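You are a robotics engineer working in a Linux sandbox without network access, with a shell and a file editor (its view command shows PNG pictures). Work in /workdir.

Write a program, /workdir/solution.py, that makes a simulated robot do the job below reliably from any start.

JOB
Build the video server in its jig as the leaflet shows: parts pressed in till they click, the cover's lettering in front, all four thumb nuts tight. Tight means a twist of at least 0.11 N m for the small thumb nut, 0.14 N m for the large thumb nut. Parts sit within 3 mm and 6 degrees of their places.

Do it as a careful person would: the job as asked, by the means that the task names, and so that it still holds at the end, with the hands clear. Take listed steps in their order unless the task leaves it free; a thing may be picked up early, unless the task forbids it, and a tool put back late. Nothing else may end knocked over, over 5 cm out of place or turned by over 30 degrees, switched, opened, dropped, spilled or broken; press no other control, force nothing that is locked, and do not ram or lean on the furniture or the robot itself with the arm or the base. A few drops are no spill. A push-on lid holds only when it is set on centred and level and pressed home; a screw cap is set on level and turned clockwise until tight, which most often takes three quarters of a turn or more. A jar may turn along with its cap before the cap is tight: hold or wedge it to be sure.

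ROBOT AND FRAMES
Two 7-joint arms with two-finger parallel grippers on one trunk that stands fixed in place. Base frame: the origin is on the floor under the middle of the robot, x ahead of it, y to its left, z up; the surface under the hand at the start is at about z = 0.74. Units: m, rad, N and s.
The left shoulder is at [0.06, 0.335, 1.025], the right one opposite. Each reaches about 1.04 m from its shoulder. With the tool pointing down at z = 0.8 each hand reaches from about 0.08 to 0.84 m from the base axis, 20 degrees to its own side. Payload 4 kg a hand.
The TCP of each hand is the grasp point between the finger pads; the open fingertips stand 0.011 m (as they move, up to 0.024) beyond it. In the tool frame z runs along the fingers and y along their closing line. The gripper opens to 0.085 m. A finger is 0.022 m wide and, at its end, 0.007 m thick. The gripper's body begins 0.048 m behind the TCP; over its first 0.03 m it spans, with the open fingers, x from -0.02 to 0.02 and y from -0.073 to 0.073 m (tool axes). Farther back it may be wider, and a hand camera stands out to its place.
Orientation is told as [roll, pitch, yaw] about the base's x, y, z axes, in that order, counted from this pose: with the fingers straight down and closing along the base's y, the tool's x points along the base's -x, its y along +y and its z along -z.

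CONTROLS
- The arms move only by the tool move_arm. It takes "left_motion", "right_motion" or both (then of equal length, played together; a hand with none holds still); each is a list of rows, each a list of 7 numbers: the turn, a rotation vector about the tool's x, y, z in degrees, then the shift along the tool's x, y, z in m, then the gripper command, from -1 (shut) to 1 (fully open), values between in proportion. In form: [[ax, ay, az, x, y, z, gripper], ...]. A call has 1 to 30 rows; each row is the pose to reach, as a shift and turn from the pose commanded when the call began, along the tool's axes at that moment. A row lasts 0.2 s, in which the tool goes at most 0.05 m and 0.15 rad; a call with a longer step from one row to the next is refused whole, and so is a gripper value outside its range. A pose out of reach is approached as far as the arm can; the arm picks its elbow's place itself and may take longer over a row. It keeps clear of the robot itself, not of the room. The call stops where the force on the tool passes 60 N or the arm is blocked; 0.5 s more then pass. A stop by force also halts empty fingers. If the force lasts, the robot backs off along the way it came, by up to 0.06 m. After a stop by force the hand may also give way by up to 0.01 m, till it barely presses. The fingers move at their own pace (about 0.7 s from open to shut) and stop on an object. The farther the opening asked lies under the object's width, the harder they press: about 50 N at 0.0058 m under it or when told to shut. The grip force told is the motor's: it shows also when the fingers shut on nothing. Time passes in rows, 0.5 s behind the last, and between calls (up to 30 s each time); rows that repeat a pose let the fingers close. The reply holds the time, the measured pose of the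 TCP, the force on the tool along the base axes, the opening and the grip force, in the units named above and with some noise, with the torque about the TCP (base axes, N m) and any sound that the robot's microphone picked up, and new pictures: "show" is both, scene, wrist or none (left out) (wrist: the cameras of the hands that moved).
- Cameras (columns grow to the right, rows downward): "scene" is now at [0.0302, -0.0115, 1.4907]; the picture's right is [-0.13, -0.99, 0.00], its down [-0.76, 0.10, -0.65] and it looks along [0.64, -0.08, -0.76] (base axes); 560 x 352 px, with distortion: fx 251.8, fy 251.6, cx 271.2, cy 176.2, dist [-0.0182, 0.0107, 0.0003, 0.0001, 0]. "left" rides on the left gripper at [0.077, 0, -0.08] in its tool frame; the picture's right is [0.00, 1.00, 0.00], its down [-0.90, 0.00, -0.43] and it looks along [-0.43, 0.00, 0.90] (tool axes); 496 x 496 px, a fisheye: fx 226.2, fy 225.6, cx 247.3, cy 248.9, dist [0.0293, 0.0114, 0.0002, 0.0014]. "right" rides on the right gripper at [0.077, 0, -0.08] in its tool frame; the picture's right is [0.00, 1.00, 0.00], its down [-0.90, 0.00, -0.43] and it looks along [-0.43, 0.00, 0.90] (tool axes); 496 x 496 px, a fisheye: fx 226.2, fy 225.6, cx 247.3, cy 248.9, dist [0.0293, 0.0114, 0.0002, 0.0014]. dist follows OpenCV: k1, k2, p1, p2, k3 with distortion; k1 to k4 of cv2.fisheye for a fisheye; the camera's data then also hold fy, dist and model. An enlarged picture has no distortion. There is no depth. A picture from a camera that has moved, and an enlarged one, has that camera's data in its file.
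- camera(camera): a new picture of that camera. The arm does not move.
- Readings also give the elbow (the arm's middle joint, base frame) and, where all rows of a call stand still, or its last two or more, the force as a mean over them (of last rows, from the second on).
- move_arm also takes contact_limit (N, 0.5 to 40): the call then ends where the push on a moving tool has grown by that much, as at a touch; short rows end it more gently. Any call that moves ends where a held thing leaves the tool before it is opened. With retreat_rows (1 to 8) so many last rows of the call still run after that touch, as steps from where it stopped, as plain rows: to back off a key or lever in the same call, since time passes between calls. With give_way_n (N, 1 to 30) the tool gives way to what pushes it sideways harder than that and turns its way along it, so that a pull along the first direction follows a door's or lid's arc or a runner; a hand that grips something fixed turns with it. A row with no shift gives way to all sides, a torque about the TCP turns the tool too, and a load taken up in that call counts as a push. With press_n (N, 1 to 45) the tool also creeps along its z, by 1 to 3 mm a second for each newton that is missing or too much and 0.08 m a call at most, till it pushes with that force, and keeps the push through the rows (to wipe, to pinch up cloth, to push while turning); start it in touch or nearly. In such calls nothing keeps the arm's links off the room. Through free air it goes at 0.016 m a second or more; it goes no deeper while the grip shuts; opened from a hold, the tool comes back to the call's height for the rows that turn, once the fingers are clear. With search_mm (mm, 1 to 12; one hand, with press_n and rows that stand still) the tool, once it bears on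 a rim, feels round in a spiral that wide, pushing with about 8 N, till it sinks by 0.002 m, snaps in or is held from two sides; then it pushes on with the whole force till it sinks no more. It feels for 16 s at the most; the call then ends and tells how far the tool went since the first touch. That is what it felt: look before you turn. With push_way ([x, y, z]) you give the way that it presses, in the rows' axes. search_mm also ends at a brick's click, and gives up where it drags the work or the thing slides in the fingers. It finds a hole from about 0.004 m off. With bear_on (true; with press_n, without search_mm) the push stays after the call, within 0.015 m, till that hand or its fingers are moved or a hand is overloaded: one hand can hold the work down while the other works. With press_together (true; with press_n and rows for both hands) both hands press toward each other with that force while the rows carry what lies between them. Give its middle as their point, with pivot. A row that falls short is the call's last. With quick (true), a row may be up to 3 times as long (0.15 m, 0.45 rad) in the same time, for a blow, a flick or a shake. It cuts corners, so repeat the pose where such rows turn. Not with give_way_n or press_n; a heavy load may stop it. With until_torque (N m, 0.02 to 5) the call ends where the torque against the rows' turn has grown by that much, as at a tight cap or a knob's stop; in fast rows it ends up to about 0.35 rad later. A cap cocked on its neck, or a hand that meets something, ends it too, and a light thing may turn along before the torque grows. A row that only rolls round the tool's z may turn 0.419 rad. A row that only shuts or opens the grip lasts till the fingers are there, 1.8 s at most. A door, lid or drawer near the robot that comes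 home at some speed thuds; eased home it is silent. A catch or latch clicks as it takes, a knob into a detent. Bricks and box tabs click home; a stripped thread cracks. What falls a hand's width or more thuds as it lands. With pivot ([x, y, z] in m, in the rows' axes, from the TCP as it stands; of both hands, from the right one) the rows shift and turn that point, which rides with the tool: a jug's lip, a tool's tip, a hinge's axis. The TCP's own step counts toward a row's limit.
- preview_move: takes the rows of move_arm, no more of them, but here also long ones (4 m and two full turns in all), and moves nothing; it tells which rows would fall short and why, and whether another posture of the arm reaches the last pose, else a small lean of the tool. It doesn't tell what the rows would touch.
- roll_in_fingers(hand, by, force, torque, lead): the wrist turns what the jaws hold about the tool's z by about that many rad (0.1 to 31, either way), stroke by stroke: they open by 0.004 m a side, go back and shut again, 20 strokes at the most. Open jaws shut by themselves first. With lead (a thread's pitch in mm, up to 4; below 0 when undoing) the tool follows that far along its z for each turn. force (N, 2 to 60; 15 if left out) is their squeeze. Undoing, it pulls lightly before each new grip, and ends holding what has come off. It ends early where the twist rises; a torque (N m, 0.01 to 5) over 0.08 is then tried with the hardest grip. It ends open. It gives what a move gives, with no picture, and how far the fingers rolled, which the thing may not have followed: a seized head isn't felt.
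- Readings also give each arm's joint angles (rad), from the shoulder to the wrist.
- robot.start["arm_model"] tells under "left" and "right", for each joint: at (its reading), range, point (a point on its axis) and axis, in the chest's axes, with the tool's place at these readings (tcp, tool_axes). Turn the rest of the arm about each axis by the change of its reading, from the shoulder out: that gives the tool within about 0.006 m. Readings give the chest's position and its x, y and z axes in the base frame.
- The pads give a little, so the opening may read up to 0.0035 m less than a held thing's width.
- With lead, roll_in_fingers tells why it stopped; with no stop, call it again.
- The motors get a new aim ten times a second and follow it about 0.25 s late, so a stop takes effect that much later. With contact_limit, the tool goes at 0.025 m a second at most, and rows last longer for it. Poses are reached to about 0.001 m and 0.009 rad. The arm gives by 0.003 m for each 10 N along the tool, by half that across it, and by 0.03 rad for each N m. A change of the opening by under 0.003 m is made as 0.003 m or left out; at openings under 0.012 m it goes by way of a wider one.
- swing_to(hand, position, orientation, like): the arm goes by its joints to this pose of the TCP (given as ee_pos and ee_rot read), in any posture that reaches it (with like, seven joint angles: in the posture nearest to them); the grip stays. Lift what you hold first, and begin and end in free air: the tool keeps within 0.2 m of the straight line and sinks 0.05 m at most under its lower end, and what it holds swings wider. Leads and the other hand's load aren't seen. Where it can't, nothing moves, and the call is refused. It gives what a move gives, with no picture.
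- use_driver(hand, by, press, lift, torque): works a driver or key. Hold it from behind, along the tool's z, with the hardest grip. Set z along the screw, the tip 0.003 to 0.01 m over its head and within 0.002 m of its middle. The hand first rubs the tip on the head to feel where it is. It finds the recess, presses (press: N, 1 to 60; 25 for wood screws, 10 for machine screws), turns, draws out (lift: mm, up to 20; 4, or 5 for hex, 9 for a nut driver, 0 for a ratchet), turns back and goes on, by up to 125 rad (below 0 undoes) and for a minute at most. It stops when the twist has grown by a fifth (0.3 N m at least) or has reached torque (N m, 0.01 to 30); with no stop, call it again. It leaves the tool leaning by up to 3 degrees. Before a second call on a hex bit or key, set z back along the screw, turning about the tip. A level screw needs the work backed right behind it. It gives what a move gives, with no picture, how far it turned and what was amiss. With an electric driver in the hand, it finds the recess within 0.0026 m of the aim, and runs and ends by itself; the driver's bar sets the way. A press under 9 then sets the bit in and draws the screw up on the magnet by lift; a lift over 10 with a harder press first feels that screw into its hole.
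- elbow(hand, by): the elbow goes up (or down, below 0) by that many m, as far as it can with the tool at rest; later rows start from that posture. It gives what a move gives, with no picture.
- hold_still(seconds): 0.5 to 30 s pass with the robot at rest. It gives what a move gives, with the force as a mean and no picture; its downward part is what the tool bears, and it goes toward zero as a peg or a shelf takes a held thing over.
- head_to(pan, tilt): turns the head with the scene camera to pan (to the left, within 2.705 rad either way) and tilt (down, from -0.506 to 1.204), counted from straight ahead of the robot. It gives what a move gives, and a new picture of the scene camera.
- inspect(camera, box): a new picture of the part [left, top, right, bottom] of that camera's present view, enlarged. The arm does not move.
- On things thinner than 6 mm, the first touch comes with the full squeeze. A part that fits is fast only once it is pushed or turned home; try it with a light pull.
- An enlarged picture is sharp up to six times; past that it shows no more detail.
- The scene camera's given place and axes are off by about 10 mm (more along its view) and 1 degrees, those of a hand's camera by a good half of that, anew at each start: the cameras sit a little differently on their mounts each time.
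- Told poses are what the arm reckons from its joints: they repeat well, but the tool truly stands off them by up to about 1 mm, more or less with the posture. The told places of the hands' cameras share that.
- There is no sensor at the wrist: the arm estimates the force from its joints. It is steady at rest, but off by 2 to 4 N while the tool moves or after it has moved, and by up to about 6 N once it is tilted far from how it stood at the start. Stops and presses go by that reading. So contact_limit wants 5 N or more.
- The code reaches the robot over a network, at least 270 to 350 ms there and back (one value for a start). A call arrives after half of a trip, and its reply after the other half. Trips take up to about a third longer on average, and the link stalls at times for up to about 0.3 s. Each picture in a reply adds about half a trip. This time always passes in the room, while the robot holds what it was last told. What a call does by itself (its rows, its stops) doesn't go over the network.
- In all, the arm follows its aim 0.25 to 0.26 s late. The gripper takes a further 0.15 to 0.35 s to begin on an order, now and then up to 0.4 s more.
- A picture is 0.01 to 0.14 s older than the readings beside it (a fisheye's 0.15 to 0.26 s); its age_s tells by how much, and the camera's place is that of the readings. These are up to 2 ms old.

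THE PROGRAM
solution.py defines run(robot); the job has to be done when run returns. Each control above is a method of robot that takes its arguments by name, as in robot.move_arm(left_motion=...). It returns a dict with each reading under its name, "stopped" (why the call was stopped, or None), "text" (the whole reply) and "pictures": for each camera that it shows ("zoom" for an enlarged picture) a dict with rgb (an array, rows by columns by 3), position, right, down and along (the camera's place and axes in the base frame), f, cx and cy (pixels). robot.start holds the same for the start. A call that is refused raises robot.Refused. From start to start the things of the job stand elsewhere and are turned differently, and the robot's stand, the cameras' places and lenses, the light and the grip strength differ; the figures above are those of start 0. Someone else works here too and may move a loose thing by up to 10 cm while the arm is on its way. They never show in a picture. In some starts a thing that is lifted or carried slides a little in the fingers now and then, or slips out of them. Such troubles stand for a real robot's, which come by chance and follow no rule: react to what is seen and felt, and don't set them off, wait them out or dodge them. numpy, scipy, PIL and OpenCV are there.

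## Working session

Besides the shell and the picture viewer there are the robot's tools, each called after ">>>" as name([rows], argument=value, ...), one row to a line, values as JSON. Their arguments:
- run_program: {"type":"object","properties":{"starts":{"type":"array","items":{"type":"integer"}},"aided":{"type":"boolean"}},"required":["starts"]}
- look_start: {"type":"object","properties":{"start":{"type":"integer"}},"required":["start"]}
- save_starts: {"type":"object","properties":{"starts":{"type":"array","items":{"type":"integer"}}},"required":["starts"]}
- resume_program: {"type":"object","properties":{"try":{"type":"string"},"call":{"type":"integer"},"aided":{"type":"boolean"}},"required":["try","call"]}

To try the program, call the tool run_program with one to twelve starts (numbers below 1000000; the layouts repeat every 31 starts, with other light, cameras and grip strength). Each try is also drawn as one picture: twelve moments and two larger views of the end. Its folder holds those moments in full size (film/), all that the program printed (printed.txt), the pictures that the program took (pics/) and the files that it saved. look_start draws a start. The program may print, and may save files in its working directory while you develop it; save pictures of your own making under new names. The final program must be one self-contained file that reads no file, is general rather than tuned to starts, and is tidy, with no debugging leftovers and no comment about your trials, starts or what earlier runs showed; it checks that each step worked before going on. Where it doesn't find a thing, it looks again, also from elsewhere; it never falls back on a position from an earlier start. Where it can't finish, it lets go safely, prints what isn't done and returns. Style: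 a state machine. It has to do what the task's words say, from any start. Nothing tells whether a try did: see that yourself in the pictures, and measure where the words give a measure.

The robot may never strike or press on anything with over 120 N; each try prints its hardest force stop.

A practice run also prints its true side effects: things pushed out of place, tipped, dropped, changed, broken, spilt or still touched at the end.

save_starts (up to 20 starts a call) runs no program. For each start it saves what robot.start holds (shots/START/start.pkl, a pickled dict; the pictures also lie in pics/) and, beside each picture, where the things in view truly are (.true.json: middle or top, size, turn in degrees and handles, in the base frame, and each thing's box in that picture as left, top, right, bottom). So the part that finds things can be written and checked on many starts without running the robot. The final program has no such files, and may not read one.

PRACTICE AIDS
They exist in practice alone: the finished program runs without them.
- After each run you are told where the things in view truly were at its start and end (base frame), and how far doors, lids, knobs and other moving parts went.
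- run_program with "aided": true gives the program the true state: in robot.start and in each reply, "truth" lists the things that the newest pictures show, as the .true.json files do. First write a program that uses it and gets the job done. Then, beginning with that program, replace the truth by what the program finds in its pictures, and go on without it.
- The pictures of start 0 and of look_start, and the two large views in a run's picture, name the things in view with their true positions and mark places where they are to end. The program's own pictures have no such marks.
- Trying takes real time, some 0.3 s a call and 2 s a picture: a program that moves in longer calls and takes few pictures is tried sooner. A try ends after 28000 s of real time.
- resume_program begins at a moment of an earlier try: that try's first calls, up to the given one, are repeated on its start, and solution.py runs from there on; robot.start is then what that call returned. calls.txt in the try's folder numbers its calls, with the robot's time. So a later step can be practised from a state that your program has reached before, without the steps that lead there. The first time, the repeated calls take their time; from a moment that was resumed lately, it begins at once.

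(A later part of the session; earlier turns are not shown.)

View /workdir/runs/002_start1/pics/000_scene.png

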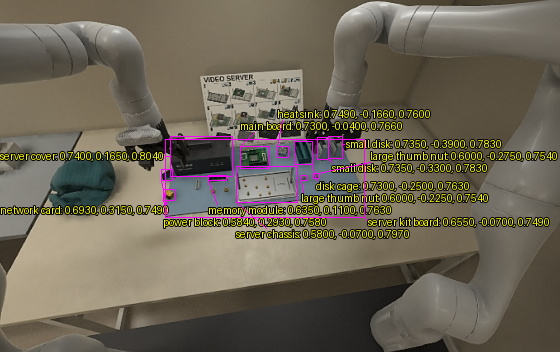

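```bash
cd /workdir; cat > tab.py <<'E'
import json,glob,collections
T=collections.defaultdict(list)
for s in sorted(int(x.split('/')[1]) for x in glob.glob('shots/*')):
    seen={}
    for c in ('scene','left','right'):
        for t in json.load(open(f'shots/{s}/pics/000_{c}.true.json'))['things']:
            seen[(t['name'],tuple(t['centre']))]=t
    for k,t in seen.items(): T[t['name']].append((s,t))
for n,l in T.items():
    print(n)
    for s,t in l: print('  ',s,t['centre'],t['size'],t['yaw'],t['tilt'],t['foot_top_z'],{k:v for k,v in t.items() if k not in('name','centre','size','yaw','tilt','foot_top_z','box')})
E
python3 tab.py
cat > solution.py <<'E'
def run(robot):
    r=robot.camera(camera='scene')
    r=robot.inspect(camera='scene', box=[195,60,320,145])
    print(r['text'])
E
```

```text
main board
   0 [0.742, -0.051, 0.766] [0.114, 0.1, 0.016] 89.0 0 [0.758, 0.774] {}
   1 [0.73, -0.04, 0.766] [0.114, 0.1, 0.016] -90.0 0 [0.758, 0.774] {}
   2 [0.73, -0.04, 0.766] [0.114, 0.1, 0.016] -90.0 0 [0.758, 0.774] {}
   3 [0.73, -0.04, 0.766] [0.114, 0.1, 0.016] -90.0 0 [0.758, 0.774] {}
   4 [0.73, -0.09, 0.766] [0.114, 0.1, 0.016] -90.0 0 [0.758, 0.774] {}
   5 [0.734, -0.027, 0.766] [0.114, 0.1, 0.016] 13.0 0 [0.758, 0.774] {}
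   6 [0.73, -0.04, 0.766] [0.114, 0.1, 0.016] -90.0 0 [0.758, 0.774] {}
   7 [0.73, -0.04, 0.766] [0.114, 0.1, 0.016] -90.0 0 [0.758, 0.774] {}
   8 [0.73, -0.04, 0.766] [0.114, 0.1, 0.016] -90.0 0 [0.758, 0.774] {}
   9 [0.73, -0.04, 0.766] [0.114, 0.1, 0.016] -90.0 0 [0.758, 0.774] {}
   10 [0.751, -0.028, 0.766] [0.114, 0.1, 0.016] 99.0 0 [0.758, 0.774] {}
   11 [0.73, -0.04, 0.766] [0.114, 0.1, 0.016] -90.0 0 [0.758, 0.774] {}
   12 [0.719, -0.076, 0.765] [0.114, 0.1, 0.016] 179.0 10 [0.748, 0.781] {}
   13 [0.73, -0.04, 0.766] [0.114, 0.1, 0.016] -90.0 0 [0.758, 0.774] {}
   14 [0.729, -0.017, 0.766] [0.114, 0.1, 0.016] 171.0 0 [0.758, 0.774] {}
   15 [0.73, -0.04, 0.766] [0.114, 0.1, 0.016] -90.0 0 [0.758, 0.774] {}
   16 [0.73, -0.04, 0.766] [0.114, 0.1, 0.016] -90.0 0 [0.758, 0.774] {}
   17 [0.73, -0.04, 0.766] [0.114, 0.1, 0.016] -90.0 0 [0.758, 0.774] {}
   18 [0.73, -0.04, 0.766] [0.114, 0.1, 0.016] -90.0 0 [0.758, 0.774] {}
   19 [0.73, -0.04, 0.766] [0.114, 0.1, 0.016] -90.0 0 [0.758, 0.774] {}
server cover
   0 [0.74, 0.165, 0.804] [0.22, 0.12, 0.113] -90.0 0 [0.748, 0.861] {}
   1 [0.74, 0.165, 0.804] [0.22, 0.12, 0.113] -90.0 0 [0.748, 0.861] {}
   2 [0.74, 0.165, 0.804] [0.22, 0.12, 0.113] -90.0 0 [0.748, 0.861] {}
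   3 [0.74, 0.165, 0.804] [0.22, 0.12, 0.113] -90.0 0 [0.748, 0.861] {}
   4 [0.74, 0.115, 0.804] [0.22, 0.12, 0.113] -90.0 0 [0.748, 0.861] {}
   5 [0.74, 0.165, 0.804] [0.22, 0.12, 0.113] -90.0 0 [0.748, 0.861] {}
   6 [0.74, 0.165, 0.804] [0.22, 0.12, 0.113] -90.0 0 [0.748, 0.861] {}
   7 [0.74, 0.165, 0.804] [0.22, 0.12, 0.113] -90.0 0 [0.748, 0.861] {}
   8 [0.74, 0.165, 0.804] [0.22, 0.12, 0.113] -90.0 0 [0.748, 0.861] {}
   9 [0.74, 0.165, 0.804] [0.22, 0.12, 0.113] -90.0 0 [0.748, 0.861] {}
   10 [0.74, 0.165, 0.804] [0.22, 0.12, 0.113] -90.0 0 [0.748, 0.861] {}
   11 [0.74, 0.165, 0.804] [0.22, 0.12, 0.113] -90.0 0 [0.748, 0.861] {}
   12 [0.74, 0.165, 0.804] [0.22, 0.12, 0.113] -90.0 0 [0.748, 0.861] {}
   13 [0.74, 0.165, 0.804] [0.22, 0.12, 0.113] -90.0 0 [0.748, 0.861] {}
   14 [0.74, 0.165, 0.804] [0.22, 0.12, 0.113] -90.0 0 [0.748, 0.861] {}
   15 [0.74, 0.165, 0.804] [0.22, 0.12, 0.113] -90.0 0 [0.748, 0.861] {}
   16 [0.74, 0.165, 0.804] [0.22, 0.12, 0.113] -90.0 0 [0.748, 0.861] {}
   17 [0.74, 0.165, 0.804] [0.22, 0.12, 0.113] -90.0 0 [0.748, 0.861] {}
   18 [0.74, 0.165, 0.804] [0.22, 0.12, 0.113] -90.0 0 [0.748, 0.861] {}
   19 [0.74, 0.165, 0.804] [0.22, 0.12, 0.113] -90.0 0 [0.748, 0.861] {}
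small thumb nut
   0 [0.58, 0.08, 0.753] [0.015, 0.015, 0.011] -90.0 0 [0.748, 0.759] {}
   0 [0.593, 0.116, 0.753] [0.015, 0.015, 0.011] -134.0 0 [0.748, 0.759] {}
   1 [0.58, 0.08, 0.753] [0.015, 0.015, 0.011] -90.0 0 [0.748, 0.759] {}
   1 [0.58, 0.13, 0.753] [0.015, 0.015, 0.011] -90.0 0 [0.748, 0.759] {}
   2 [0.582, 0.101, 0.753] [0.015, 0.015, 0.011] -93.0 0 [0.748, 0.759] {}
   2 [0.58, 0.13, 0.753] [0.015, 0.015, 0.011] -90.0 0 [0.748, 0.759] {}
   3 [0.58, 0.08, 0.753] [0.015, 0.015, 0.011] -90.0 0 [0.748, 0.759] {}
   3 [0.583, 0.144, 0.753] [0.015, 0.015, 0.011] 138.0 0 [0.748, 0.759] {}
   4 [0.597, 0.027, 0.753] [0.015, 0.015, 0.011] -109.0 0 [0.748, 0.759] {}
   4 [0.58, 0.08, 0.753] [0.015, 0.015, 0.011] -90.0 0 [0.748, 0.759] {}
   5 [0.58, 0.08, 0.753] [0.015, 0.015, 0.011] -90.0 0 [0.748, 0.759] {}
   5 [0.562, 0.143, 0.753] [0.015, 0.015, 0.011] -124.0 0 [0.748, 0.759] {}
   6 [0.575, 0.094, 0.753] [0.015, 0.015, 0.011] 48.0 0 [0.748, 0.759] {}
   6 [0.58, 0.13, 0.753] [0.015, 0.015, 0.011] -90.0 0 [0.748, 0.759] {}
   7 [0.593, 0.065, 0.753] [0.015, 0.015, 0.011] 70.0 0 [0.748, 0.759] {}
   7 [0.58, 0.13, 0.753] [0.015, 0.015, 0.011] -90.0 0 [0.748, 0.759] {}
   8 [0.599, 0.061, 0.753] [0.015, 0.015, 0.011] 5.0 0 [0.748, 0.759] {}
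   8 [0.58, 0.13, 0.753] [0.015, 0.015, 0.011] -90.0 0 [0.748, 0.759] {}
   9 [0.58, 0.08, 0.753] [0.015, 0.015, 0.011] -90.0 0 [0.748, 0.759] {}
   9 [0.6, 0.145, 0.753] [0.015, 0.015, 0.011] 59.0 0 [0.748, 0.759] {}
   10 [0.562, 0.08, 0.753] [0.015, 0.015, 0.011] -148.0 0 [0.748, 0.759] {}
   10 [0.58, 0.13, 0.753] [0.015, 0.015, 0.011] -90.0 0 [0.748, 0.759] {}
   11 [0.58, 0.08, 0.753] [0.015, 0.015, 0.011] -90.0 0 [0.748, 0.759] {}
   11 [0.58, 0.13, 0.753] [0.015, 0.015, 0.011] -90.0 0 [0.748, 0.759] {}
   12 [0.58, 0.08, 0.753] [0.015, 0.015, 0.011] -90.0 0 [0.748, 0.759] {}
   12 [0.58, 0.13, 0.753] [0.015, 0.015, 0.011] -90.0 0 [0.748, 0.759] {}
   13 [0.589, 0.1, 0.753] [0.015, 0.015, 0.011] 67.0 0 [0.748, 0.759] {}
   13 [0.58, 0.13, 0.753] [0.015, 0.015, 0.011] -90.0 0 [0.748, 0.759] {}
   14 [0.592, 0.114, 0.753] [0.015, 0.015, 0.011] -64.0 0 [0.748, 0.759] {}
   14 [0.577, 0.149, 0.753] [0.015, 0.015, 0.011] 176.0 0 [0.748, 0.759] {}
   15 [0.58, 0.08, 0.753] [0.015, 0.015, 0.011] -90.0 0 [0.748, 0.759] {}
   15 [0.58, 0.13, 0.753] [0.015, 0.015, 0.011] -90.0 0 [0.748, 0.759] {}
   16 [0.58, 0.08, 0.753] [0.015, 0.015, 0.011] -90.0 0 [0.748, 0.759] {}
   16 [0.58, 0.13, 0.753] [0.015, 0.015, 0.011] -90.0 0 [0.748, 0.759] {}
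   17 [0.58, 0.08, 0.753] [0.015, 0.015, 0.011] -90.0 0 [0.748, 0.759] {}
   17 [0.593, 0.116, 0.753] [0.015, 0.015, 0.011] 34.0 0 [0.748, 0.759] {}
   18 [0.58, 0.08, 0.753] [0.015, 0.015, 0.011] -90.0 0 [0.748, 0.759] {}
   18 [0.58, 0.13, 0.753] [0.015, 0.015, 0.011] -90.0 0 [0.748, 0.759] {}
   19 [0.58, 0.08, 0.753] [0.015, 0.015, 0.011] -90.0 0 [0.748, 0.759] {}
   19 [0.58, 0.13, 0.753] [0.015, 0.015, 0.011] -90.0 0 [0.748, 0.759] {}
heat sink
   0 [0.715, -0.16, 0.76] [0.04, 0.04, 0.025] -90.0 0 [0.748, 0.773] {}
   1 [0.749, -0.166, 0.76] [0.04, 0.04, 0.025] 157.0 0 [0.748, 0.773] {}
   2 [0.715, -0.16, 0.76] [0.04, 0.04, 0.025] -90.0 0 [0.748, 0.773] {}
   3 [0.746, -0.146, 0.76] [0.04, 0.04, 0.025] 115.0 0 [0.748, 0.773] {}
   4 [0.699, -0.211, 0.76] [0.04, 0.04, 0.025] 119.0 0 [0.748, 0.773] {}
   5 [0.715, -0.16, 0.76] [0.04, 0.04, 0.025] -90.0 0 [0.748, 0.773] {}
   6 [0.703, -0.137, 0.76] [0.04, 0.04, 0.025] -5.0 0 [0.748, 0.773] {}
   7 [0.704, -0.147, 0.76] [0.04, 0.04, 0.025] 103.0 0 [0.748, 0.773] {}
   8 [0.705, -0.183, 0.76] [0.04, 0.04, 0.025] 43.0 0 [0.748, 0.773] {}
   9 [0.742, -0.137, 0.76] [0.04, 0.04, 0.025] 99.0 0 [0.748, 0.773] {}
   10 [0.715, -0.16, 0.76] [0.04, 0.04, 0.025] -90.0 0 [0.748, 0.773] {}
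   11 [0.746, -0.155, 0.76] [0.04, 0.04, 0.025] 109.0 0 [0.748, 0.773] {}
   12 [0.738, -0.187, 0.76] [0.04, 0.04, 0.025] -169.0 0 [0.748, 0.773] {}
   13 [0.689, -0.183, 0.76] [0.04, 0.04, 0.025] 84.0 0 [0.748, 0.773] {}
   14 [0.744, -0.134, 0.76] [0.04, 0.04, 0.025] 12.0 0 [0.748, 0.773] {}
   15 [0.707, -0.182, 0.76] [0.04, 0.04, 0.025] 144.0 0 [0.748, 0.773] {}
   16 [0.735, -0.186, 0.76] [0.04, 0.04, 0.025] -17.0 0 [0.748, 0.773] {}
   17 [0.758, -0.15, 0.76] [0.04, 0.04, 0.025] -147.0 0 [0.748, 0.773] {}
   18 [0.694, -0.148, 0.76] [0.04, 0.04, 0.025] 102.0 0 [0.748, 0.773] {}
   19 [0.78, -0.139, 0.76] [0.04, 0.04, 0.025] -103.0 0 [0.748, 0.773] {}
memory module
   0 [0.635, 0.11, 0.763] [0.068, 0.003, 0.03] -90.0 0 [0.748, 0.778] {}
   1 [0.635, 0.11, 0.763] [0.068, 0.003, 0.03] -90.0 0 [0.748, 0.778] {}
   2 [0.635, 0.11, 0.763] [0.068, 0.003, 0.03] -90.0 0 [0.748, 0.778] {}
   3 [0.635, 0.11, 0.763] [0.068, 0.003, 0.03] -90.0 0 [0.748, 0.778] {}
   4 [0.635, 0.06, 0.763] [0.068, 0.003, 0.03] -90.0 0 [0.748, 0.778] {}
   5 [0.635, 0.11, 0.763] [0.068, 0.003, 0.03] -90.0 0 [0.748, 0.778] {}
   6 [0.635, 0.11, 0.763] [0.068, 0.003, 0.03] -90.0 0 [0.748, 0.778] {}
   7 [0.635, 0.11, 0.763] [0.068, 0.003, 0.03] -90.0 0 [0.748, 0.778] {}
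   8 [0.635, 0.11, 0.763] [0.068, 0.003, 0.03] -90.0 0 [0.748, 0.778] {}
   9 [0.635, 0.11, 0.763] [0.068, 0.003, 0.03] -90.0 0 [0.748, 0.778] {}
   10 [0.635, 0.11, 0.763] [0.068, 0.003, 0.03] -90.0 0 [0.748, 0.778] {}
   11 [0.635, 0.11, 0.763] [0.068, 0.003, 0.03] -90.0 0 [0.748, 0.778] {}
   12 [0.635, 0.11, 0.763] [0.068, 0.003, 0.03] -90.0 0 [0.748, 0.778] {}
   13 [0.635, 0.11, 0.763] [0.068, 0.003, 0.03] -90.0 0 [0.748, 0.778] {}
   14 [0.635, 0.11, 0.763] [0.068, 0.003, 0.03] -90.0 0 [0.748, 0.778] {}
   15 [0.635, 0.11, 0.763] [0.068, 0.003, 0.03] -90.0 0 [0.748, 0.778] {}
   16 [0.635, 0.11, 0.763] [0.068, 0.003, 0.03] -90.0 0 [0.748, 0.778] {}
   17 [0.635, 0.11, 0.763] [0.068, 0.003, 0.03] -90.0 0 [0.748, 0.778] {}
   18 [0.635, 0.11, 0.763] [0.068, 0.003, 0.03] -90.0 0 [0.748, 0.778] {}
   19 [0.635, 0.11, 0.763] [0.068, 0.003, 0.03] -90.0 0 [0.748, 0.778] {}
network card
   0 [0.546, 0.303, 0.752] [0.01, 0.044, 0.04] 108.0 105 [0.738, 0.766] {}
   1 [0.693, 0.315, 0.749] [0.01, 0.044, 0.04] 90.0 75 [0.738, 0.761] {}
   2 [0.573, 0.171, 0.753] [0.01, 0.044, 0.04] -67.0 90 [0.748, 0.758] {}
   3 [0.577, 0.192, 0.753] [0.01, 0.044, 0.04] 75.0 90 [0.748, 0.758] {}
   4 [0.582, 0.124, 0.753] [0.01, 0.044, 0.04] -146.0 90 [0.748, 0.758] {}
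   5 [0.579, 0.201, 0.753] [0.01, 0.044, 0.04] 144.0 90 [0.748, 0.758] {}
   6 [0.602, 0.276, 0.753] [0.01, 0.044, 0.04] 29.0 90 [0.748, 0.758] {}
   7 [0.573, 0.192, 0.753] [0.01, 0.044, 0.04] 62.0 90 [0.748, 0.758] {}
   8 [0.69, 0.297, 0.753] [0.01, 0.044, 0.04] 96.0 90 [0.748, 0.758] {}
   9 [0.619, 0.227, 0.753] [0.01, 0.044, 0.04] 39.0 90 [0.748, 0.758] {}
   10 [0.581, 0.229, 0.753] [0.01, 0.044, 0.04] 39.0 90 [0.748, 0.758] {}
   11 [0.576, 0.201, 0.753] [0.01, 0.044, 0.04] 171.0 90 [0.748, 0.758] {}
   12 [0.565, 0.274, 0.753] [0.01, 0.044, 0.04] 149.0 90 [0.748, 0.758] {}
   13 [0.628, 0.297, 0.753] [0.01, 0.044, 0.04] 41.0 90 [0.748, 0.758] {}
   14 [0.629, 0.237, 0.753] [0.01, 0.044, 0.04] 6.0 90 [0.748, 0.758] {}
   15 [0.553, 0.302, 0.749] [0.01, 0.044, 0.04] 89.0 102 [0.739, 0.758] {}
   16 [0.592, 0.288, 0.753] [0.01, 0.044, 0.04] 50.0 90 [0.748, 0.758] {}
   17 [0.566, 0.299, 0.753] [0.01, 0.044, 0.04] 53.0 90 [0.748, 0.758] {}
   18 [0.577, 0.202, 0.753] [0.01, 0.044, 0.04] -32.0 90 [0.748, 0.758] {}
   19 [0.587, 0.285, 0.753] [0.01, 0.044, 0.04] 76.0 90 [0.748, 0.758] {}
power block
   0 [0.616, 0.316, 0.752] [0.02, 0.032, 0.026] 84.0 65 [0.738, 0.767] {}
   1 [0.584, 0.293, 0.758] [0.02, 0.032, 0.026] 108.0 90 [0.748, 0.768] {}
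   2 [0.633, 0.231, 0.758] [0.02, 0.032, 0.026] -145.0 90 [0.748, 0.768] {}
   3 [0.649, 0.315, 0.754] [0.02, 0.032, 0.026] 90.0 82 [0.739, 0.769] {}
   4 [0.573, 0.229, 0.758] [0.02, 0.032, 0.026] 56.0 90 [0.748, 0.768] {}
   5 [0.608, 0.284, 0.758] [0.02, 0.032, 0.026] -30.0 90 [0.748, 0.768] {}
   6 [0.569, 0.178, 0.758] [0.02, 0.032, 0.026] 127.0 90 [0.748, 0.768] {}
   7 [0.654, 0.232, 0.758] [0.02, 0.032, 0.026] -172.0 90 [0.748, 0.768] {}
   8 [0.6, 0.251, 0.758] [0.02, 0.032, 0.026] -16.0 90 [0.748, 0.768] {}
   9 [0.565, 0.193, 0.758] [0.02, 0.032, 0.026] -54.0 90 [0.748, 0.768] {}
   10 [0.627, 0.25, 0.761] [0.02, 0.032, 0.026] -90.0 0 [0.748, 0.774] {}
   11 [0.597, 0.283, 0.758] [0.02, 0.032, 0.026] 52.0 90 [0.748, 0.768] {}
   12 [0.713, 0.315, 0.754] [0.02, 0.032, 0.026] 90.0 81 [0.739, 0.77] {}
   13 [0.574, 0.295, 0.758] [0.02, 0.032, 0.026] 82.0 90 [0.748, 0.768] {}
   14 [0.566, 0.28, 0.758] [0.02, 0.032, 0.026] -34.0 90 [0.748, 0.768] {}
   15 [0.64, 0.229, 0.758] [0.02, 0.032, 0.026] 29.0 90 [0.748, 0.768] {}
   16 [0.674, 0.319, 0.753] [0.02, 0.032, 0.026] 114.0 64 [0.738, 0.767] {}
   17 [0.608, 0.227, 0.758] [0.02, 0.032, 0.026] -31.0 90 [0.748, 0.768] {}
   18 [0.572, 0.275, 0.758] [0.02, 0.032, 0.026] -164.0 90 [0.748, 0.768] {}
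   19 [0.627, 0.25, 0.761] [0.02, 0.032, 0.026] -90.0 0 [0.748, 0.774] {}
cooling fan
   0 [0.63, -0.411, 0.753] [0.04, 0.04, 0.01] -49.0 0 [0.748, 0.758] {}
   1 [0.807, -0.438, 0.753] [0.04, 0.04, 0.01] 86.0 0 [0.748, 0.758] {}
   2 [0.613, -0.413, 0.753] [0.04, 0.04, 0.01] 2.0 0 [0.748, 0.758] {}
   3 [0.595, -0.422, 0.753] [0.04, 0.04, 0.01] 153.0 0 [0.748, 0.758] {}
   4 [0.63, -0.427, 0.753] [0.04, 0.04, 0.01] -153.0 0 [0.748, 0.758] {}
   5 [0.607, -0.417, 0.753] [0.04, 0.04, 0.01] 96.0 0 [0.748, 0.758] {}
   6 [0.548, -0.352, 0.753] [0.04, 0.04, 0.01] 41.0 0 [0.748, 0.758] {}
   7 [0.602, -0.376, 0.753] [0.04, 0.04, 0.01] -109.0 0 [0.748, 0.758] {}
   8 [0.745, -0.443, 0.752] [0.04, 0.04, 0.01] -37.0 15 [0.74, 0.765] {}
   9 [0.644, -0.446, 0.752] [0.04, 0.04, 0.01] -25.0 15 [0.74, 0.763] {}
   10 [0.813, -0.448, 0.751] [0.04, 0.04, 0.01] 106.0 17 [0.74, 0.761] {}
   11 [0.792, -0.437, 0.753] [0.04, 0.04, 0.01] 92.0 0 [0.748, 0.758] {}
   12 [0.646, -0.385, 0.753] [0.04, 0.04, 0.01] -110.0 0 [0.748, 0.758] {}
   13 [0.682, -0.436, 0.753] [0.04, 0.04, 0.01] -157.0 0 [0.748, 0.758] {}
   14 [0.586, -0.384, 0.753] [0.04, 0.04, 0.01] 61.0 0 [0.748, 0.758] {}
   15 [0.633, -0.408, 0.753] [0.04, 0.04, 0.01] 113.0 0 [0.748, 0.758] {}
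   16 [0.584, -0.341, 0.753] [0.04, 0.04, 0.01] 170.0 0 [0.748, 0.758] {}
   17 [0.608, -0.431, 0.753] [0.04, 0.04, 0.01] -40.0 0 [0.748, 0.758] {}
   18 [0.602, -0.367, 0.753] [0.04, 0.04, 0.01] -144.0 0 [0.748, 0.758] {}
   19 [0.568, -0.351, 0.753] [0.04, 0.04, 0.01] -31.0 0 [0.748, 0.758] {}
disk cage
   0 [0.751, -0.252, 0.763] [0.052, 0.107, 0.03] 117.0 0 [0.748, 0.778] {}
   1 [0.73, -0.25, 0.763] [0.052, 0.107, 0.03] -90.0 0 [0.748, 0.778] {}
   2 [0.73, -0.25, 0.763] [0.052, 0.107, 0.03] -90.0 0 [0.748, 0.778] {}
   3 [0.711, -0.238, 0.763] [0.052, 0.107, 0.03] -67.0 0 [0.748, 0.778] {}
   4 [0.73, -0.3, 0.763] [0.052, 0.107, 0.03] -90.0 0 [0.748, 0.778] {}
   5 [0.716, -0.253, 0.763] [0.052, 0.107, 0.03] 172.0 0 [0.748, 0.778] {}
   6 [0.743, -0.266, 0.763] [0.052, 0.107, 0.03] -71.0 0 [0.748, 0.778] {}
   7 [0.73, -0.25, 0.763] [0.052, 0.107, 0.03] -90.0 0 [0.748, 0.778] {}
   8 [0.707, -0.259, 0.763] [0.052, 0.107, 0.03] -83.0 0 [0.748, 0.778] {}
   9 [0.73, -0.25, 0.763] [0.052, 0.107, 0.03] -90.0 0 [0.748, 0.778] {}
   10 [0.73, -0.25, 0.763] [0.052, 0.107, 0.03] -90.0 0 [0.748, 0.778] {}
   11 [0.73, -0.25, 0.763] [0.052, 0.107, 0.03] -90.0 0 [0.748, 0.778] {}
   12 [0.73, -0.25, 0.763] [0.052, 0.107, 0.03] -90.0 0 [0.748, 0.778] {}
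   13 [0.73, -0.25, 0.763] [0.052, 0.107, 0.03] -90.0 0 [0.748, 0.778] {}
   14 [0.73, -0.25, 0.763] [0.052, 0.107, 0.03] -90.0 0 [0.748, 0.778] {}
   15 [0.73, -0.25, 0.763] [0.052, 0.107, 0.03] -90.0 0 [0.748, 0.778] {}
   16 [0.73, -0.25, 0.763] [0.052, 0.107, 0.03] -90.0 0 [0.748, 0.778] {}
   17 [0.73, -0.25, 0.763] [0.052, 0.107, 0.03] -90.0 0 [0.748, 0.778] {}
   18 [0.763, -0.171, 0.763] [0.052, 0.107, 0.03] -1.0 0 [0.748, 0.778] {}
   19 [0.73, -0.25, 0.763] [0.052, 0.107, 0.03] -90.0 0 [0.748, 0.778] {}
small disk
   0 [0.735, -0.33, 0.783] [0.015, 0.1, 0.07] -90.0 0 [0.748, 0.818] {}
   0 [0.735, -0.39, 0.783] [0.015, 0.1, 0.07] -90.0 0 [0.748, 0.818] {}
   1 [0.735, -0.33, 0.783] [0.015, 0.1, 0.07] -90.0 0 [0.748, 0.818] {}
   1 [0.735, -0.39, 0.783] [0.015, 0.1, 0.07] -90.0 0 [0.748, 0.818] {}
   2 [0.735, -0.33, 0.783] [0.015, 0.1, 0.07] -90.0 0 [0.748, 0.818] {}
   2 [0.735, -0.39, 0.783] [0.015, 0.1, 0.07] -90.0 0 [0.748, 0.818] {}
   3 [0.735, -0.33, 0.783] [0.015, 0.1, 0.07] -90.0 0 [0.748, 0.818] {}
   3 [0.735, -0.39, 0.783] [0.015, 0.1, 0.07] -90.0 0 [0.748, 0.818] {}
   4 [0.735, -0.38, 0.783] [0.015, 0.1, 0.07] -90.0 0 [0.748, 0.818] {}
   4 [0.735, -0.44, 0.783] [0.015, 0.1, 0.07] -90.0 0 [0.748, 0.818] {}
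   5 [0.735, -0.33, 0.783] [0.015, 0.1, 0.07] -90.0 0 [0.748, 0.818] {}
   5 [0.735, -0.39, 0.783] [0.015, 0.1, 0.07] -90.0 0 [0.748, 0.818] {}
   6 [0.735, -0.33, 0.783] [0.015, 0.1, 0.07] -90.0 0 [0.748, 0.818] {}
   6 [0.735, -0.39, 0.783] [0.015, 0.1, 0.07] -90.0 0 [0.748, 0.818] {}
   7 [0.735, -0.33, 0.783] [0.015, 0.1, 0.07] -90.0 0 [0.748, 0.818] {}
   7 [0.735, -0.39, 0.783] [0.015, 0.1, 0.07] -90.0 0 [0.748, 0.818] {}
   8 [0.735, -0.33, 0.783] [0.015, 0.1, 0.07] -90.0 0 [0.748, 0.818] {}
   8 [0.735, -0.39, 0.783] [0.015, 0.1, 0.07] -90.0 0 [0.748, 0.818] {}
   9 [0.735, -0.33, 0.783] [0.015, 0.1, 0.07] -90.0 0 [0.748, 0.818] {}
   9 [0.735, -0.39, 0.783] [0.015, 0.1, 0.07] -90.0 0 [0.748, 0.818] {}
   10 [0.735, -0.33, 0.783] [0.015, 0.1, 0.07] -90.0 0 [0.748, 0.818] {}
   10 [0.735, -0.39, 0.783] [0.015, 0.1, 0.07] -90.0 0 [0.748, 0.818] {}
   11 [0.735, -0.33, 0.783] [0.015, 0.1, 0.07] -90.0 0 [0.748, 0.818] {}
   11 [0.735, -0.39, 0.783] [0.015, 0.1, 0.07] -90.0 0 [0.748, 0.818] {}
   12 [0.735, -0.33, 0.783] [0.015, 0.1, 0.07] -90.0 0 [0.748, 0.818] {}
   12 [0.735, -0.39, 0.783] [0.015, 0.1, 0.07] -90.0 0 [0.748, 0.818] {}
   13 [0.735, -0.33, 0.783] [0.015, 0.1, 0.07] -90.0 0 [0.748, 0.818] {}
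   13 [0.735, -0.39, 0.783] [0.015, 0.1, 0.07] -90.0 0 [0.748, 0.818] {}
   14 [0.735, -0.33, 0.783] [0.015, 0.1, 0.07] -90.0 0 [0.748, 0.818] {}
   14 [0.735, -0.39, 0.783] [0.015, 0.1, 0.07] -90.0 0 [0.748, 0.818] {}
   15 [0.735, -0.33, 0.783] [0.015, 0.1, 0.07] -90.0 0 [0.748, 0.818] {}
   15 [0.735, -0.39, 0.783] [0.015, 0.1, 0.07] -90.0 0 [0.748, 0.818] {}
   16 [0.735, -0.33, 0.783] [0.015, 0.1, 0.07] -90.0 0 [0.748, 0.818] {}
   16 [0.735, -0.39, 0.783] [0.015, 0.1, 0.07] -90.0 0 [0.748, 0.818] {}
   17 [0.735, -0.33, 0.783] [0.015, 0.1, 0.07] -90.0 0 [0.748, 0.818] {}
   17 [0.735, -0.39, 0.783] [0.015, 0.1, 0.07] -90.0 0 [0.748, 0.818] {}
   18 [0.735, -0.33, 0.783] [0.015, 0.1, 0.07] -90.0 0 [0.748, 0.818] {}
   18 [0.735, -0.39, 0.783] [0.015, 0.1, 0.07] -90.0 0 [0.748, 0.818] {}
   19 [0.735, -0.33, 0.783] [0.015, 0.1, 0.07] -90.0 0 [0.748, 0.818] {}
   19 [0.735, -0.39, 0.783] [0.015, 0.1, 0.07] -90.0 0 [0.748, 0.818] {}
large thumb nut
   0 [0.6, -0.225, 0.754] [0.018, 0.018, 0.012] -90.0 0 [0.748, 0.76] {}
   0 [0.6, -0.275, 0.754] [0.018, 0.018, 0.012] -90.0 0 [0.748, 0.76] {}
   1 [0.6, -0.225, 0.754] [0.018, 0.018, 0.012] -90.0 0 [0.748, 0.76] {}
   1 [0.6, -0.275, 0.754] [0.018, 0.018, 0.012] -90.0 0 [0.748, 0.76] {}
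   2 [0.614, -0.227, 0.754] [0.018, 0.018, 0.012] -26.0 0 [0.748, 0.76] {}
   2 [0.619, -0.271, 0.754] [0.018, 0.018, 0.012] -175.0 0 [0.748, 0.76] {}
   3 [0.612, -0.204, 0.754] [0.018, 0.018, 0.012] -93.0 0 [0.748, 0.76] {}
   3 [0.6, -0.275, 0.754] [0.018, 0.018, 0.012] -90.0 0 [0.748, 0.76] {}
   4 [0.6, -0.275, 0.754] [0.018, 0.018, 0.012] -90.0 0 [0.748, 0.76] {}
   4 [0.6, -0.325, 0.754] [0.018, 0.018, 0.012] -90.0 0 [0.748, 0.76] {}
   5 [0.6, -0.225, 0.754] [0.018, 0.018, 0.012] -90.0 0 [0.748, 0.76] {}
   5 [0.6, -0.275, 0.754] [0.018, 0.018, 0.012] -90.0 0 [0.748, 0.76] {}
   6 [0.6, -0.225, 0.754] [0.018, 0.018, 0.012] -90.0 0 [0.748, 0.76] {}
   6 [0.6, -0.275, 0.754] [0.018, 0.018, 0.012] -90.0 0 [0.748, 0.76] {}
   7 [0.616, -0.226, 0.754] [0.018, 0.018, 0.012] 167.0 0 [0.748, 0.76] {}
   7 [0.6, -0.275, 0.754] [0.018, 0.018, 0.012] -90.0 0 [0.748, 0.76] {}
   8 [0.6, -0.225, 0.754] [0.018, 0.018, 0.012] -90.0 0 [0.748, 0.76] {}
   8 [0.61, -0.276, 0.754] [0.018, 0.018, 0.012] 0.0 0 [0.748, 0.76] {}
   9 [0.612, -0.222, 0.754] [0.018, 0.018, 0.012] 24.0 0 [0.748, 0.76] {}
   9 [0.6, -0.275, 0.754] [0.018, 0.018, 0.012] -90.0 0 [0.748, 0.76] {}
   10 [0.6, -0.225, 0.754] [0.018, 0.018, 0.012] -90.0 0 [0.748, 0.76] {}
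   10 [0.587, -0.264, 0.754] [0.018, 0.018, 0.012] -152.0 0 [0.748, 0.76] {}
   11 [0.605, -0.241, 0.754] [0.018, 0.018, 0.012] 108.0 0 [0.748, 0.76] {}
   11 [0.6, -0.275, 0.754] [0.018, 0.018, 0.012] -90.0 0 [0.748, 0.76] {}
   12 [0.6, -0.225, 0.754] [0.018, 0.018, 0.012] -90.0 0 [0.748, 0.76] {}
   12 [0.608, -0.286, 0.754] [0.018, 0.018, 0.012] -43.0 0 [0.748, 0.76] {}
   13 [0.606, -0.216, 0.754] [0.018, 0.018, 0.012] -143.0 0 [0.748, 0.76] {}
   13 [0.613, -0.291, 0.754] [0.018, 0.018, 0.012] 32.0 0 [0.748, 0.76] {}
   14 [0.6, -0.225, 0.754] [0.018, 0.018, 0.012] -90.0 0 [0.748, 0.76] {}
   14 [0.6, -0.275, 0.754] [0.018, 0.018, 0.012] -90.0 0 [0.748, 0.76] {}
   15 [0.6, -0.225, 0.754] [0.018, 0.018, 0.012] -90.0 0 [0.748, 0.76] {}
   15 [0.6, -0.275, 0.754] [0.018, 0.018, 0.012] -90.0 0 [0.748, 0.76] {}
   16 [0.6, -0.225, 0.754] [0.018, 0.018, 0.012] -90.0 0 [0.748, 0.76] {}
   16 [0.6, -0.275, 0.754] [0.018, 0.018, 0.012] -90.0 0 [0.748, 0.76] {}
   17 [0.6, -0.225, 0.754] [0.018, 0.018, 0.012] -90.0 0 [0.748, 0.76] {}
   17 [0.6, -0.275, 0.754] [0.018, 0.018, 0.012] -90.0 0 [0.748, 0.76] {}
   18 [0.6, -0.225, 0.754] [0.018, 0.018, 0.012] -90.0 0 [0.748, 0.76] {}
   18 [0.6, -0.275, 0.754] [0.018, 0.018, 0.012] -90.0 0 [0.748, 0.76] {}
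   19 [0.617, -0.226, 0.754] [0.018, 0.018, 0.012] -152.0 0 [0.748, 0.76] {}
   19 [0.6, -0.275, 0.754] [0.018, 0.018, 0.012] -90.0 0 [0.748, 0.76] {}
server chassis
   0 [0.58, -0.07, 0.797] [0.22, 0.12, 0.098] -90.0 0 [0.748, 0.846] {}
   1 [0.58, -0.07, 0.797] [0.22, 0.12, 0.098] -90.0 0 [0.748, 0.846] {}
   2 [0.58, -0.07, 0.797] [0.22, 0.12, 0.098] -90.0 0 [0.748, 0.846] {}
   3 [0.58, -0.07, 0.797] [0.22, 0.12, 0.098] -90.0 0 [0.748, 0.846] {}
   4 [0.58, -0.12, 0.797] [0.22, 0.12, 0.098] -90.0 0 [0.748, 0.846] {}
   5 [0.58, -0.07, 0.797] [0.22, 0.12, 0.098] -90.0 0 [0.748, 0.846] {}
   6 [0.58, -0.07, 0.797] [0.22, 0.12, 0.098] -90.0 0 [0.748, 0.846] {}
   7 [0.58, -0.07, 0.797] [0.22, 0.12, 0.098] -90.0 0 [0.748, 0.846] {}
   8 [0.58, -0.07, 0.797] [0.22, 0.12, 0.098] -90.0 0 [0.748, 0.846] {}
   9 [0.58, -0.07, 0.797] [0.22, 0.12, 0.098] -90.0 0 [0.748, 0.846] {}
   10 [0.58, -0.07, 0.797] [0.22, 0.12, 0.098] -90.0 0 [0.748, 0.846] {}
   11 [0.58, -0.07, 0.797] [0.22, 0.12, 0.098] -90.0 0 [0.748, 0.846] {}
   12 [0.58, -0.07, 0.797] [0.22, 0.12, 0.098] -90.0 0 [0.748, 0.846] {}
   13 [0.58, -0.07, 0.797] [0.22, 0.12, 0.098] -90.0 0 [0.748, 0.846] {}
   14 [0.58, -0.07, 0.797] [0.22, 0.12, 0.098] -90.0 0 [0.748, 0.846] {}
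   15 [0.58, -0.07, 0.797] [0.22, 0.12, 0.098] -90.0 0 [0.748, 0.846] {}
   16 [0.58, -0.07, 0.797] [0.22, 0.12, 0.098] -90.0 0 [0.748, 0.846] {}
   17 [0.58, -0.07, 0.797] [0.22, 0.12, 0.098] -90.0 0 [0.748, 0.846] {}
   18 [0.58, -0.07, 0.797] [0.22, 0.12, 0.098] -90.0 0 [0.748, 0.846] {}
   19 [0.58, -0.07, 0.797] [0.22, 0.12, 0.098] -90.0 0 [0.748, 0.846] {}
server kit board
   0 [0.655, -0.07, 0.749] [0.74, 0.31, 0.018] -90.0 0 [0.74, 0.758] {}
   1 [0.655, -0.07, 0.749] [0.74, 0.31, 0.018] -90.0 0 [0.74, 0.758] {}
   2 [0.655, -0.07, 0.749] [0.74, 0.31, 0.018] -90.0 0 [0.74, 0.758] {}
   3 [0.655, -0.07, 0.749] [0.74, 0.31, 0.018] -90.0 0 [0.74, 0.758] {}
   4 [0.655, -0.12, 0.749] [0.74, 0.31, 0.018] -90.0 0 [0.74, 0.758] {}
   5 [0.655, -0.07, 0.749] [0.74, 0.31, 0.018] -90.0 0 [0.74, 0.758] {}
   6 [0.655, -0.07, 0.749] [0.74, 0.31, 0.018] -90.0 0 [0.74, 0.758] {}
   7 [0.655, -0.07, 0.749] [0.74, 0.31, 0.018] -90.0 0 [0.74, 0.758] {}
   8 [0.655, -0.07, 0.749] [0.74, 0.31, 0.018] -90.0 0 [0.74, 0.758] {}
   9 [0.655, -0.07, 0.749] [0.74, 0.31, 0.018] -90.0 0 [0.74, 0.758] {}
   10 [0.655, -0.07, 0.749] [0.74, 0.31, 0.018] -90.0 0 [0.74, 0.758] {}
   11 [0.655, -0.07, 0.749] [0.74, 0.31, 0.018] -90.0 0 [0.74, 0.758] {}
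   12 [0.655, -0.07, 0.749] [0.74, 0.31, 0.018] -90.0 0 [0.74, 0.758] {}
   13 [0.655, -0.07, 0.749] [0.74, 0.31, 0.018] -90.0 0 [0.74, 0.758] {}
   14 [0.655, -0.07, 0.749] [0.74, 0.31, 0.018] -90.0 0 [0.74, 0.758] {}
   15 [0.655, -0.07, 0.749] [0.74, 0.31, 0.018] -90.0 0 [0.74, 0.758] {}
   16 [0.655, -0.07, 0.749] [0.74, 0.31, 0.018] -90.0 0 [0.74, 0.758] {}
   17 [0.655, -0.07, 0.749] [0.74, 0.31, 0.018] -90.0 0 [0.74, 0.758] {}
   18 [0.655, -0.07, 0.749] [0.74, 0.31, 0.018] -90.0 0 [0.74, 0.758] {}
   19 [0.655, -0.07, 0.749] [0.74, 0.31, 0.018] -90.0 0 [0.74, 0.758] {}
```

>>> run_program(starts=[1])

```text
start 1: the program ran to its end; ended at 1 s after 2 calls; force stops 0; side effects: none; picture: runs/003_start1/film.png
truly, at the start (base frame, m): main board middle [0.73, -0.04, 0.766], turned -90.0 degrees; server cover middle [0.74, 0.165, 0.804], turned -90.0 degrees; small thumb nut middle [0.58, 0.08, 0.753], turned -90.0 degrees; small thumb nut middle [0.58, 0.13, 0.753], turned -90.0 degrees; heat sink middle [0.749, -0.166, 0.76], turned 157.0 degrees; memory module middle [0.635, 0.11, 0.763], turned -90.0 degrees; network card middle [0.693, 0.315, 0.749], turned 90.0 degrees; power block middle [0.584, 0.293, 0.758], turned 108.0 degrees; cooling fan middle [0.807, -0.438, 0.753], turned 86.0 degrees; disk cage middle [0.73, -0.25, 0.763], turned -90.0 degrees; small disk middle [0.735, -0.33, 0.783], turned -90.0 degrees; small disk middle [0.735, -0.39, 0.783], turned -90.0 degrees; large thumb nut middle [0.6, -0.225, 0.754], turned -90.0 degrees; large thumb nut middle [0.6, -0.275, 0.754], turned -90.0 degrees; server chassis middle [0.58, -0.07, 0.797], turned -90.0 degrees; server kit board middle [0.655, -0.07, 0.749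], turned -90.0 degrees
truly, at the end (base frame, m): main board middle [0.73, -0.04, 0.766], turned -90.0 degrees; server cover middle [0.74, 0.165, 0.804], turned -90.0 degrees; small thumb nut middle [0.58, 0.08, 0.753], turned -90.0 degrees; small thumb nut middle [0.58, 0.13, 0.753], turned -90.0 degrees; heat sink middle [0.749, -0.166, 0.76], turned 157.0 degrees; memory module middle [0.635, 0.11, 0.763], turned -90.0 degrees; network card middle [0.693, 0.315, 0.749], turned 90.0 degrees; power block middle [0.584, 0.293, 0.758], turned 108.0 degrees; cooling fan middle [0.807, -0.438, 0.753], turned 86.0 degrees; disk cage middle [0.73, -0.25, 0.763], turned -90.0 degrees; small disk middle [0.735, -0.33, 0.783], turned -90.0 degrees; small disk middle [0.735, -0.39, 0.783], turned -90.0 degrees; large thumb nut middle [0.6, -0.225, 0.754], turned -90.0 degrees; large thumb nut middle [0.6, -0.275, 0.754], turned -90.0 degrees; server chassis middle [0.58, -0.07, 0.797], turned -90.0 degrees; server kit board middle [0.655, -0.07, 0.749], turned -90.0 degrees
4.09 times; it has an f, cx and cy of its own
```

```bash
cd /workdir; ls -R runs/003_start1; cat runs/003_start1/printed.txt; cat runs/003_start1/calls.txt
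```

```text
runs/003_start1:
calls.txt
film
film.png
pics
printed.txt
solution.py

runs/003_start1/film:
00_0s.png
01_0s.png
02_0s.png
03_0s.png
04_0s.png
05_0s.png
06_0s.png
07_0s.png
08_0s.png
09_1s.png
10_1s.png
11_1s.png

runs/003_start1/pics:
000_left.json
000_left.png
000_right.json
000_right.png
000_scene.json
000_scene.png
001_scene.json
001_scene.png
002_zoom.json
002_zoom.png
4.09 times; it has an f, cx and cy of its own
1 0.2 s camera
2 0.6 s inspect
```

View /workdir/runs/003_start1/pics/002_zoom.png

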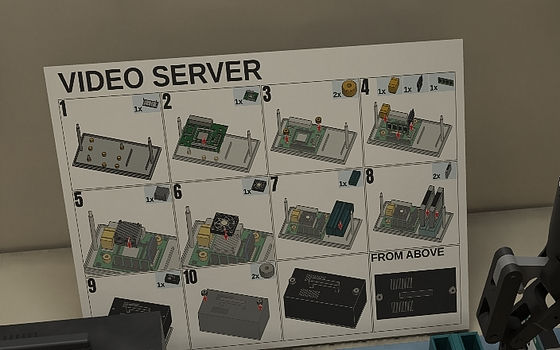

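View /workdir/runs/003_start1/film.png

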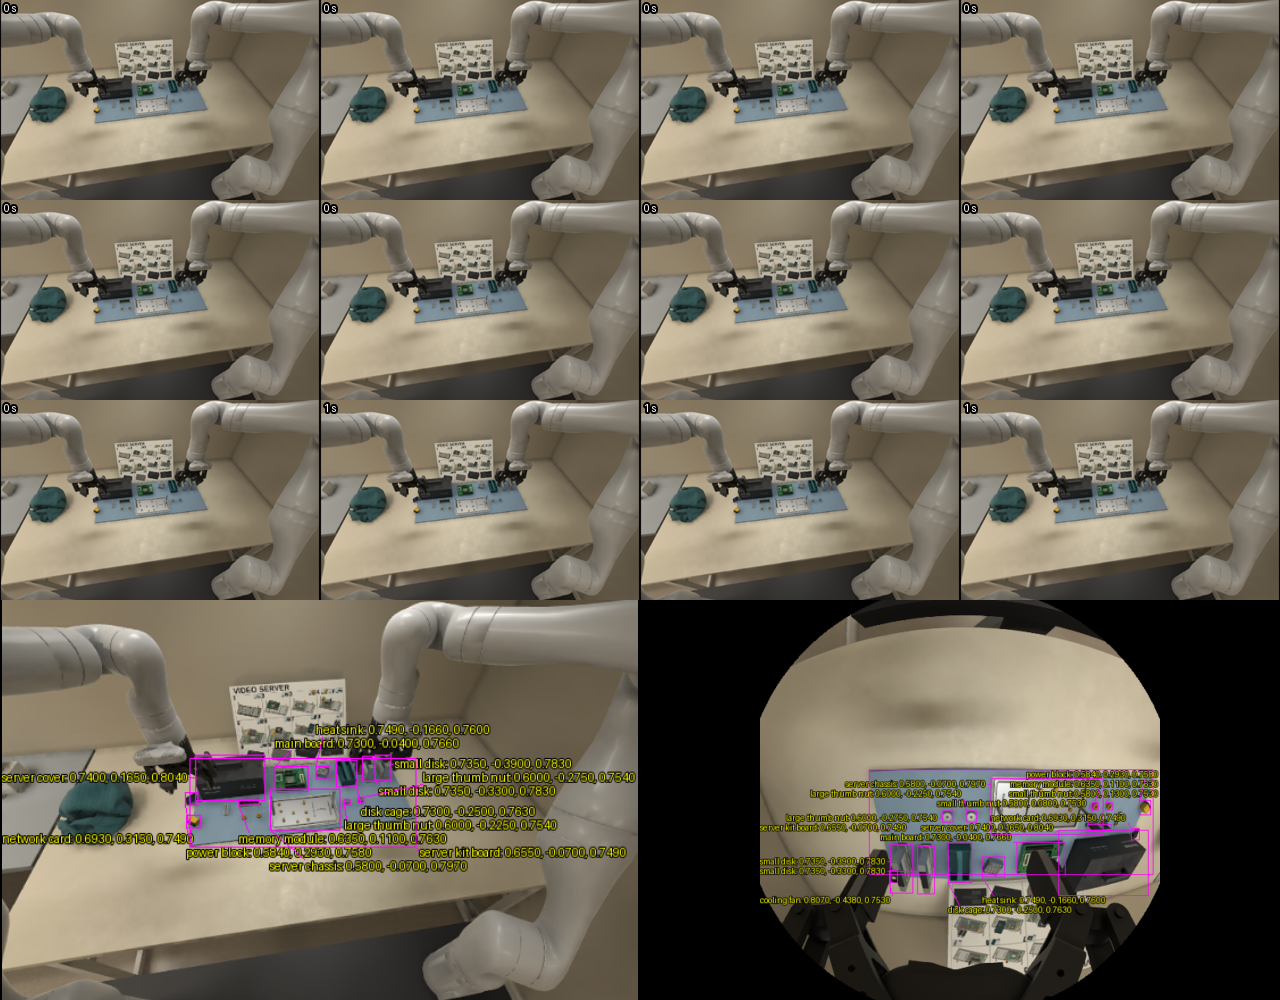

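```bash
mkdir -p /workdir/dev; cd /workdir; cat > dev/base.py <<'E'
import math
import numpy as np
import cv2
from scipy.spatial.transform import Rotation as Rot

DOWN = np.diag([-1.0, 1.0, -1.0])

def rz(a): return Rot.from_euler('z', a).as_matrix()
def tool_rot(yaw=0.0, pitch=0.0, roll=0.0):
    return Rot.from_euler('xyz', [roll, pitch, yaw]).as_matrix() @ DOWN

class Arm:
    def __init__(self, robot, name):
        self.robot, self.name = robot, name
        self.last = robot.start
        self.p, self.R = self.measured()
        self.g = 1.0
    def measured(self):
        r = self.last
        return np.array(r[self.name+'_ee_pos']), Rot.from_euler('xyz', r[self.name+'_ee_rot']).as_matrix() @ DOWN
    def go(self, p=None, R=None, g=None, step=0.04, turn=0.14, hold=0, **kw):
        p = self.p if p is None else np.array(p, float)
        R = self.R if R is None else R
        g = self.g if g is None else g
        while True:
            d = self.R.T @ (p-self.p)
            w = Rot.from_matrix(self.R.T @ R).as_rotvec()
            n = max(1, math.ceil(np.linalg.norm(d)/step), math.ceil(np.linalg.norm(w)/turn))
            m = min(n, 30-hold)
            rows = [[*np.degrees(w*k/n), *(d*k/n), g] for k in range(1, m+1)]
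            if m == n: rows += [rows[-1]]*hold
            self.last = self.robot.move_arm(**{self.name+'_motion': [[float(x) for x in r] for r in rows]}, **kw)
            self.g = g
            if self.last['stopped']:
                print('stopped', self.last['stopped'])
                self.p, self.R = self.measured()
                return self.last
            self.p = self.p + self.R @ (d*m/n)
            self.R = self.R @ Rot.from_rotvec(w*m/n).as_matrix()
            if m == n: return self.last
E
cat > dev/e1.py <<'E'
def run(robot):
    R=Arm(robot,'right'); L=Arm(robot,'left')
    L.go([0.45,0.35,1.05])
    R.go([0.6,-0.1,1.05])
    r=R.go([0.70,-0.05,1.0],tool_rot(0,-0.7),show='both'); print(r['text'])
    for b in ([100,50,400,350],):
        r=robot.inspect(camera='right',box=b); print(r['text'])
    robot.inspect(camera='scene',box=[195,60,320,145])
E
cat dev/base.py dev/e1.py > solution.py
```

```text
(no output)
```

>>> run_program(starts=[1])

```text
start 1: the program ran to its end; ended at 7 s after 5 calls; force stops 0; side effects: none; picture: runs/004_start1/film.png
truly, at the start (base frame, m): main board middle [0.73, -0.04, 0.766], turned -90.0 degrees; server cover middle [0.74, 0.165, 0.804], turned -90.0 degrees; small thumb nut middle [0.58, 0.08, 0.753], turned -90.0 degrees; small thumb nut middle [0.58, 0.13, 0.753], turned -90.0 degrees; heat sink middle [0.749, -0.166, 0.76], turned 157.0 degrees; memory module middle [0.635, 0.11, 0.763], turned -90.0 degrees; network card middle [0.693, 0.315, 0.749], turned 90.0 degrees; power block middle [0.584, 0.293, 0.758], turned 108.0 degrees; cooling fan middle [0.807, -0.438, 0.753], turned 86.0 degrees; disk cage middle [0.73, -0.25, 0.763], turned -90.0 degrees; small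 disk middle [0.735, -0.33, 0.783], turned -90.0 degrees; small disk middle [0.735, -0.39, 0.783], turned -90.0 degrees; large thumb nut middle [0.6, -0.225, 0.754], turned -90.0 degrees; large thumb nut middle [0.6, -0.275, 0.754], turned -90.0 degrees; server chassis middle [0.58, -0.07, 0.797], turned -90.0 degrees; server kit board middle [0.655, -0.07, 0.749], turned -90.0 degrees
truly, at the end (base frame, m): main board middle [0.73, -0.04, 0.766], turned -90.0 degrees; server cover middle [0.74, 0.165, 0.804], turned -90.0 degrees; small thumb nut middle [0.58, 0.08, 0.753], turned -90.0 degrees; small thumb nut middle [0.58, 0.13, 0.753], turned -90.0 degrees; heat sink middle [0.749, -0.166, 0.76], turned 157.0 degrees; memory module middle [0.635, 0.11, 0.763], turned -90.0 degrees; network card middle [0.693, 0.315, 0.749], turned 90.0 degrees; power block middle [0.584, 0.293, 0.758], turned 108.0 degrees; cooling fan middle [0.807, -0.438, 0.753], turned 86.0 degrees; disk cage middle [0.73, -0.25, 0.763], turned -90.0 degrees; small disk middle [0.735, -0.33, 0.783], turned -90.0 degrees; small disk middle [0.735, -0.39, 0.783], turned -90.0 degrees; large thumb nut middle [0.6, -0.225, 0.754], turned -90.0 degrees; large thumb nut middle [0.6, -0.275, 0.754], turned -90.0 degrees; server kit board middle [0.655, -0.07, 0.749], turned -90.0 degrees; server chassis middle [0.58, -0.07, 0.797], turned -90.0 degrees
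time_s: 5.3
left_ee_pos: [0.4497, 0.3499, 1.0497]
left_ee_rot: [0.0, 0.0, 0.0]
left_wrist_force: [-1.1, -0.6, 3.1]
left_ft_torque: [0.07, -0.17, 0.06]
left_width: 0.0853
left_grasp_force: 0.0
left_joint angles: [-0.614, 0.281, -0.735, 1.597, 0.192, 1.339, 2.997]
left_elbow: [0.1481, 0.4012, 1.4299]
right_ee_pos: [0.6999, -0.0491, 1.0007]
right_ee_rot: [0.003, -0.7, -0.002]
right_wrist_force: [-2.7, -0.2, 1.1]
right_ft_torque: [-0.05, -0.39, -0.19]
right_width: 0.0853
right_grasp_force: 0.0
right_joint angles: [0.164, 0.719, -0.731, 1.393, 1.213, 0.897, 1.827]
right_elbow: [0.3311, -0.2922, 1.3441]
right joints allow a turn about the tool's z of: [6.283, -1.222]
chest position: [-0.0, -0.0001, 1.0248]
chest axes: [[1.0, 0.0, 0.0], [0.0, 1.0, 0.0], [0.0, 0.0, 1.0]]
head pan, tilt: [-0.141, 0.869]
1.04 times; it has an f, cx and cy of its own
```

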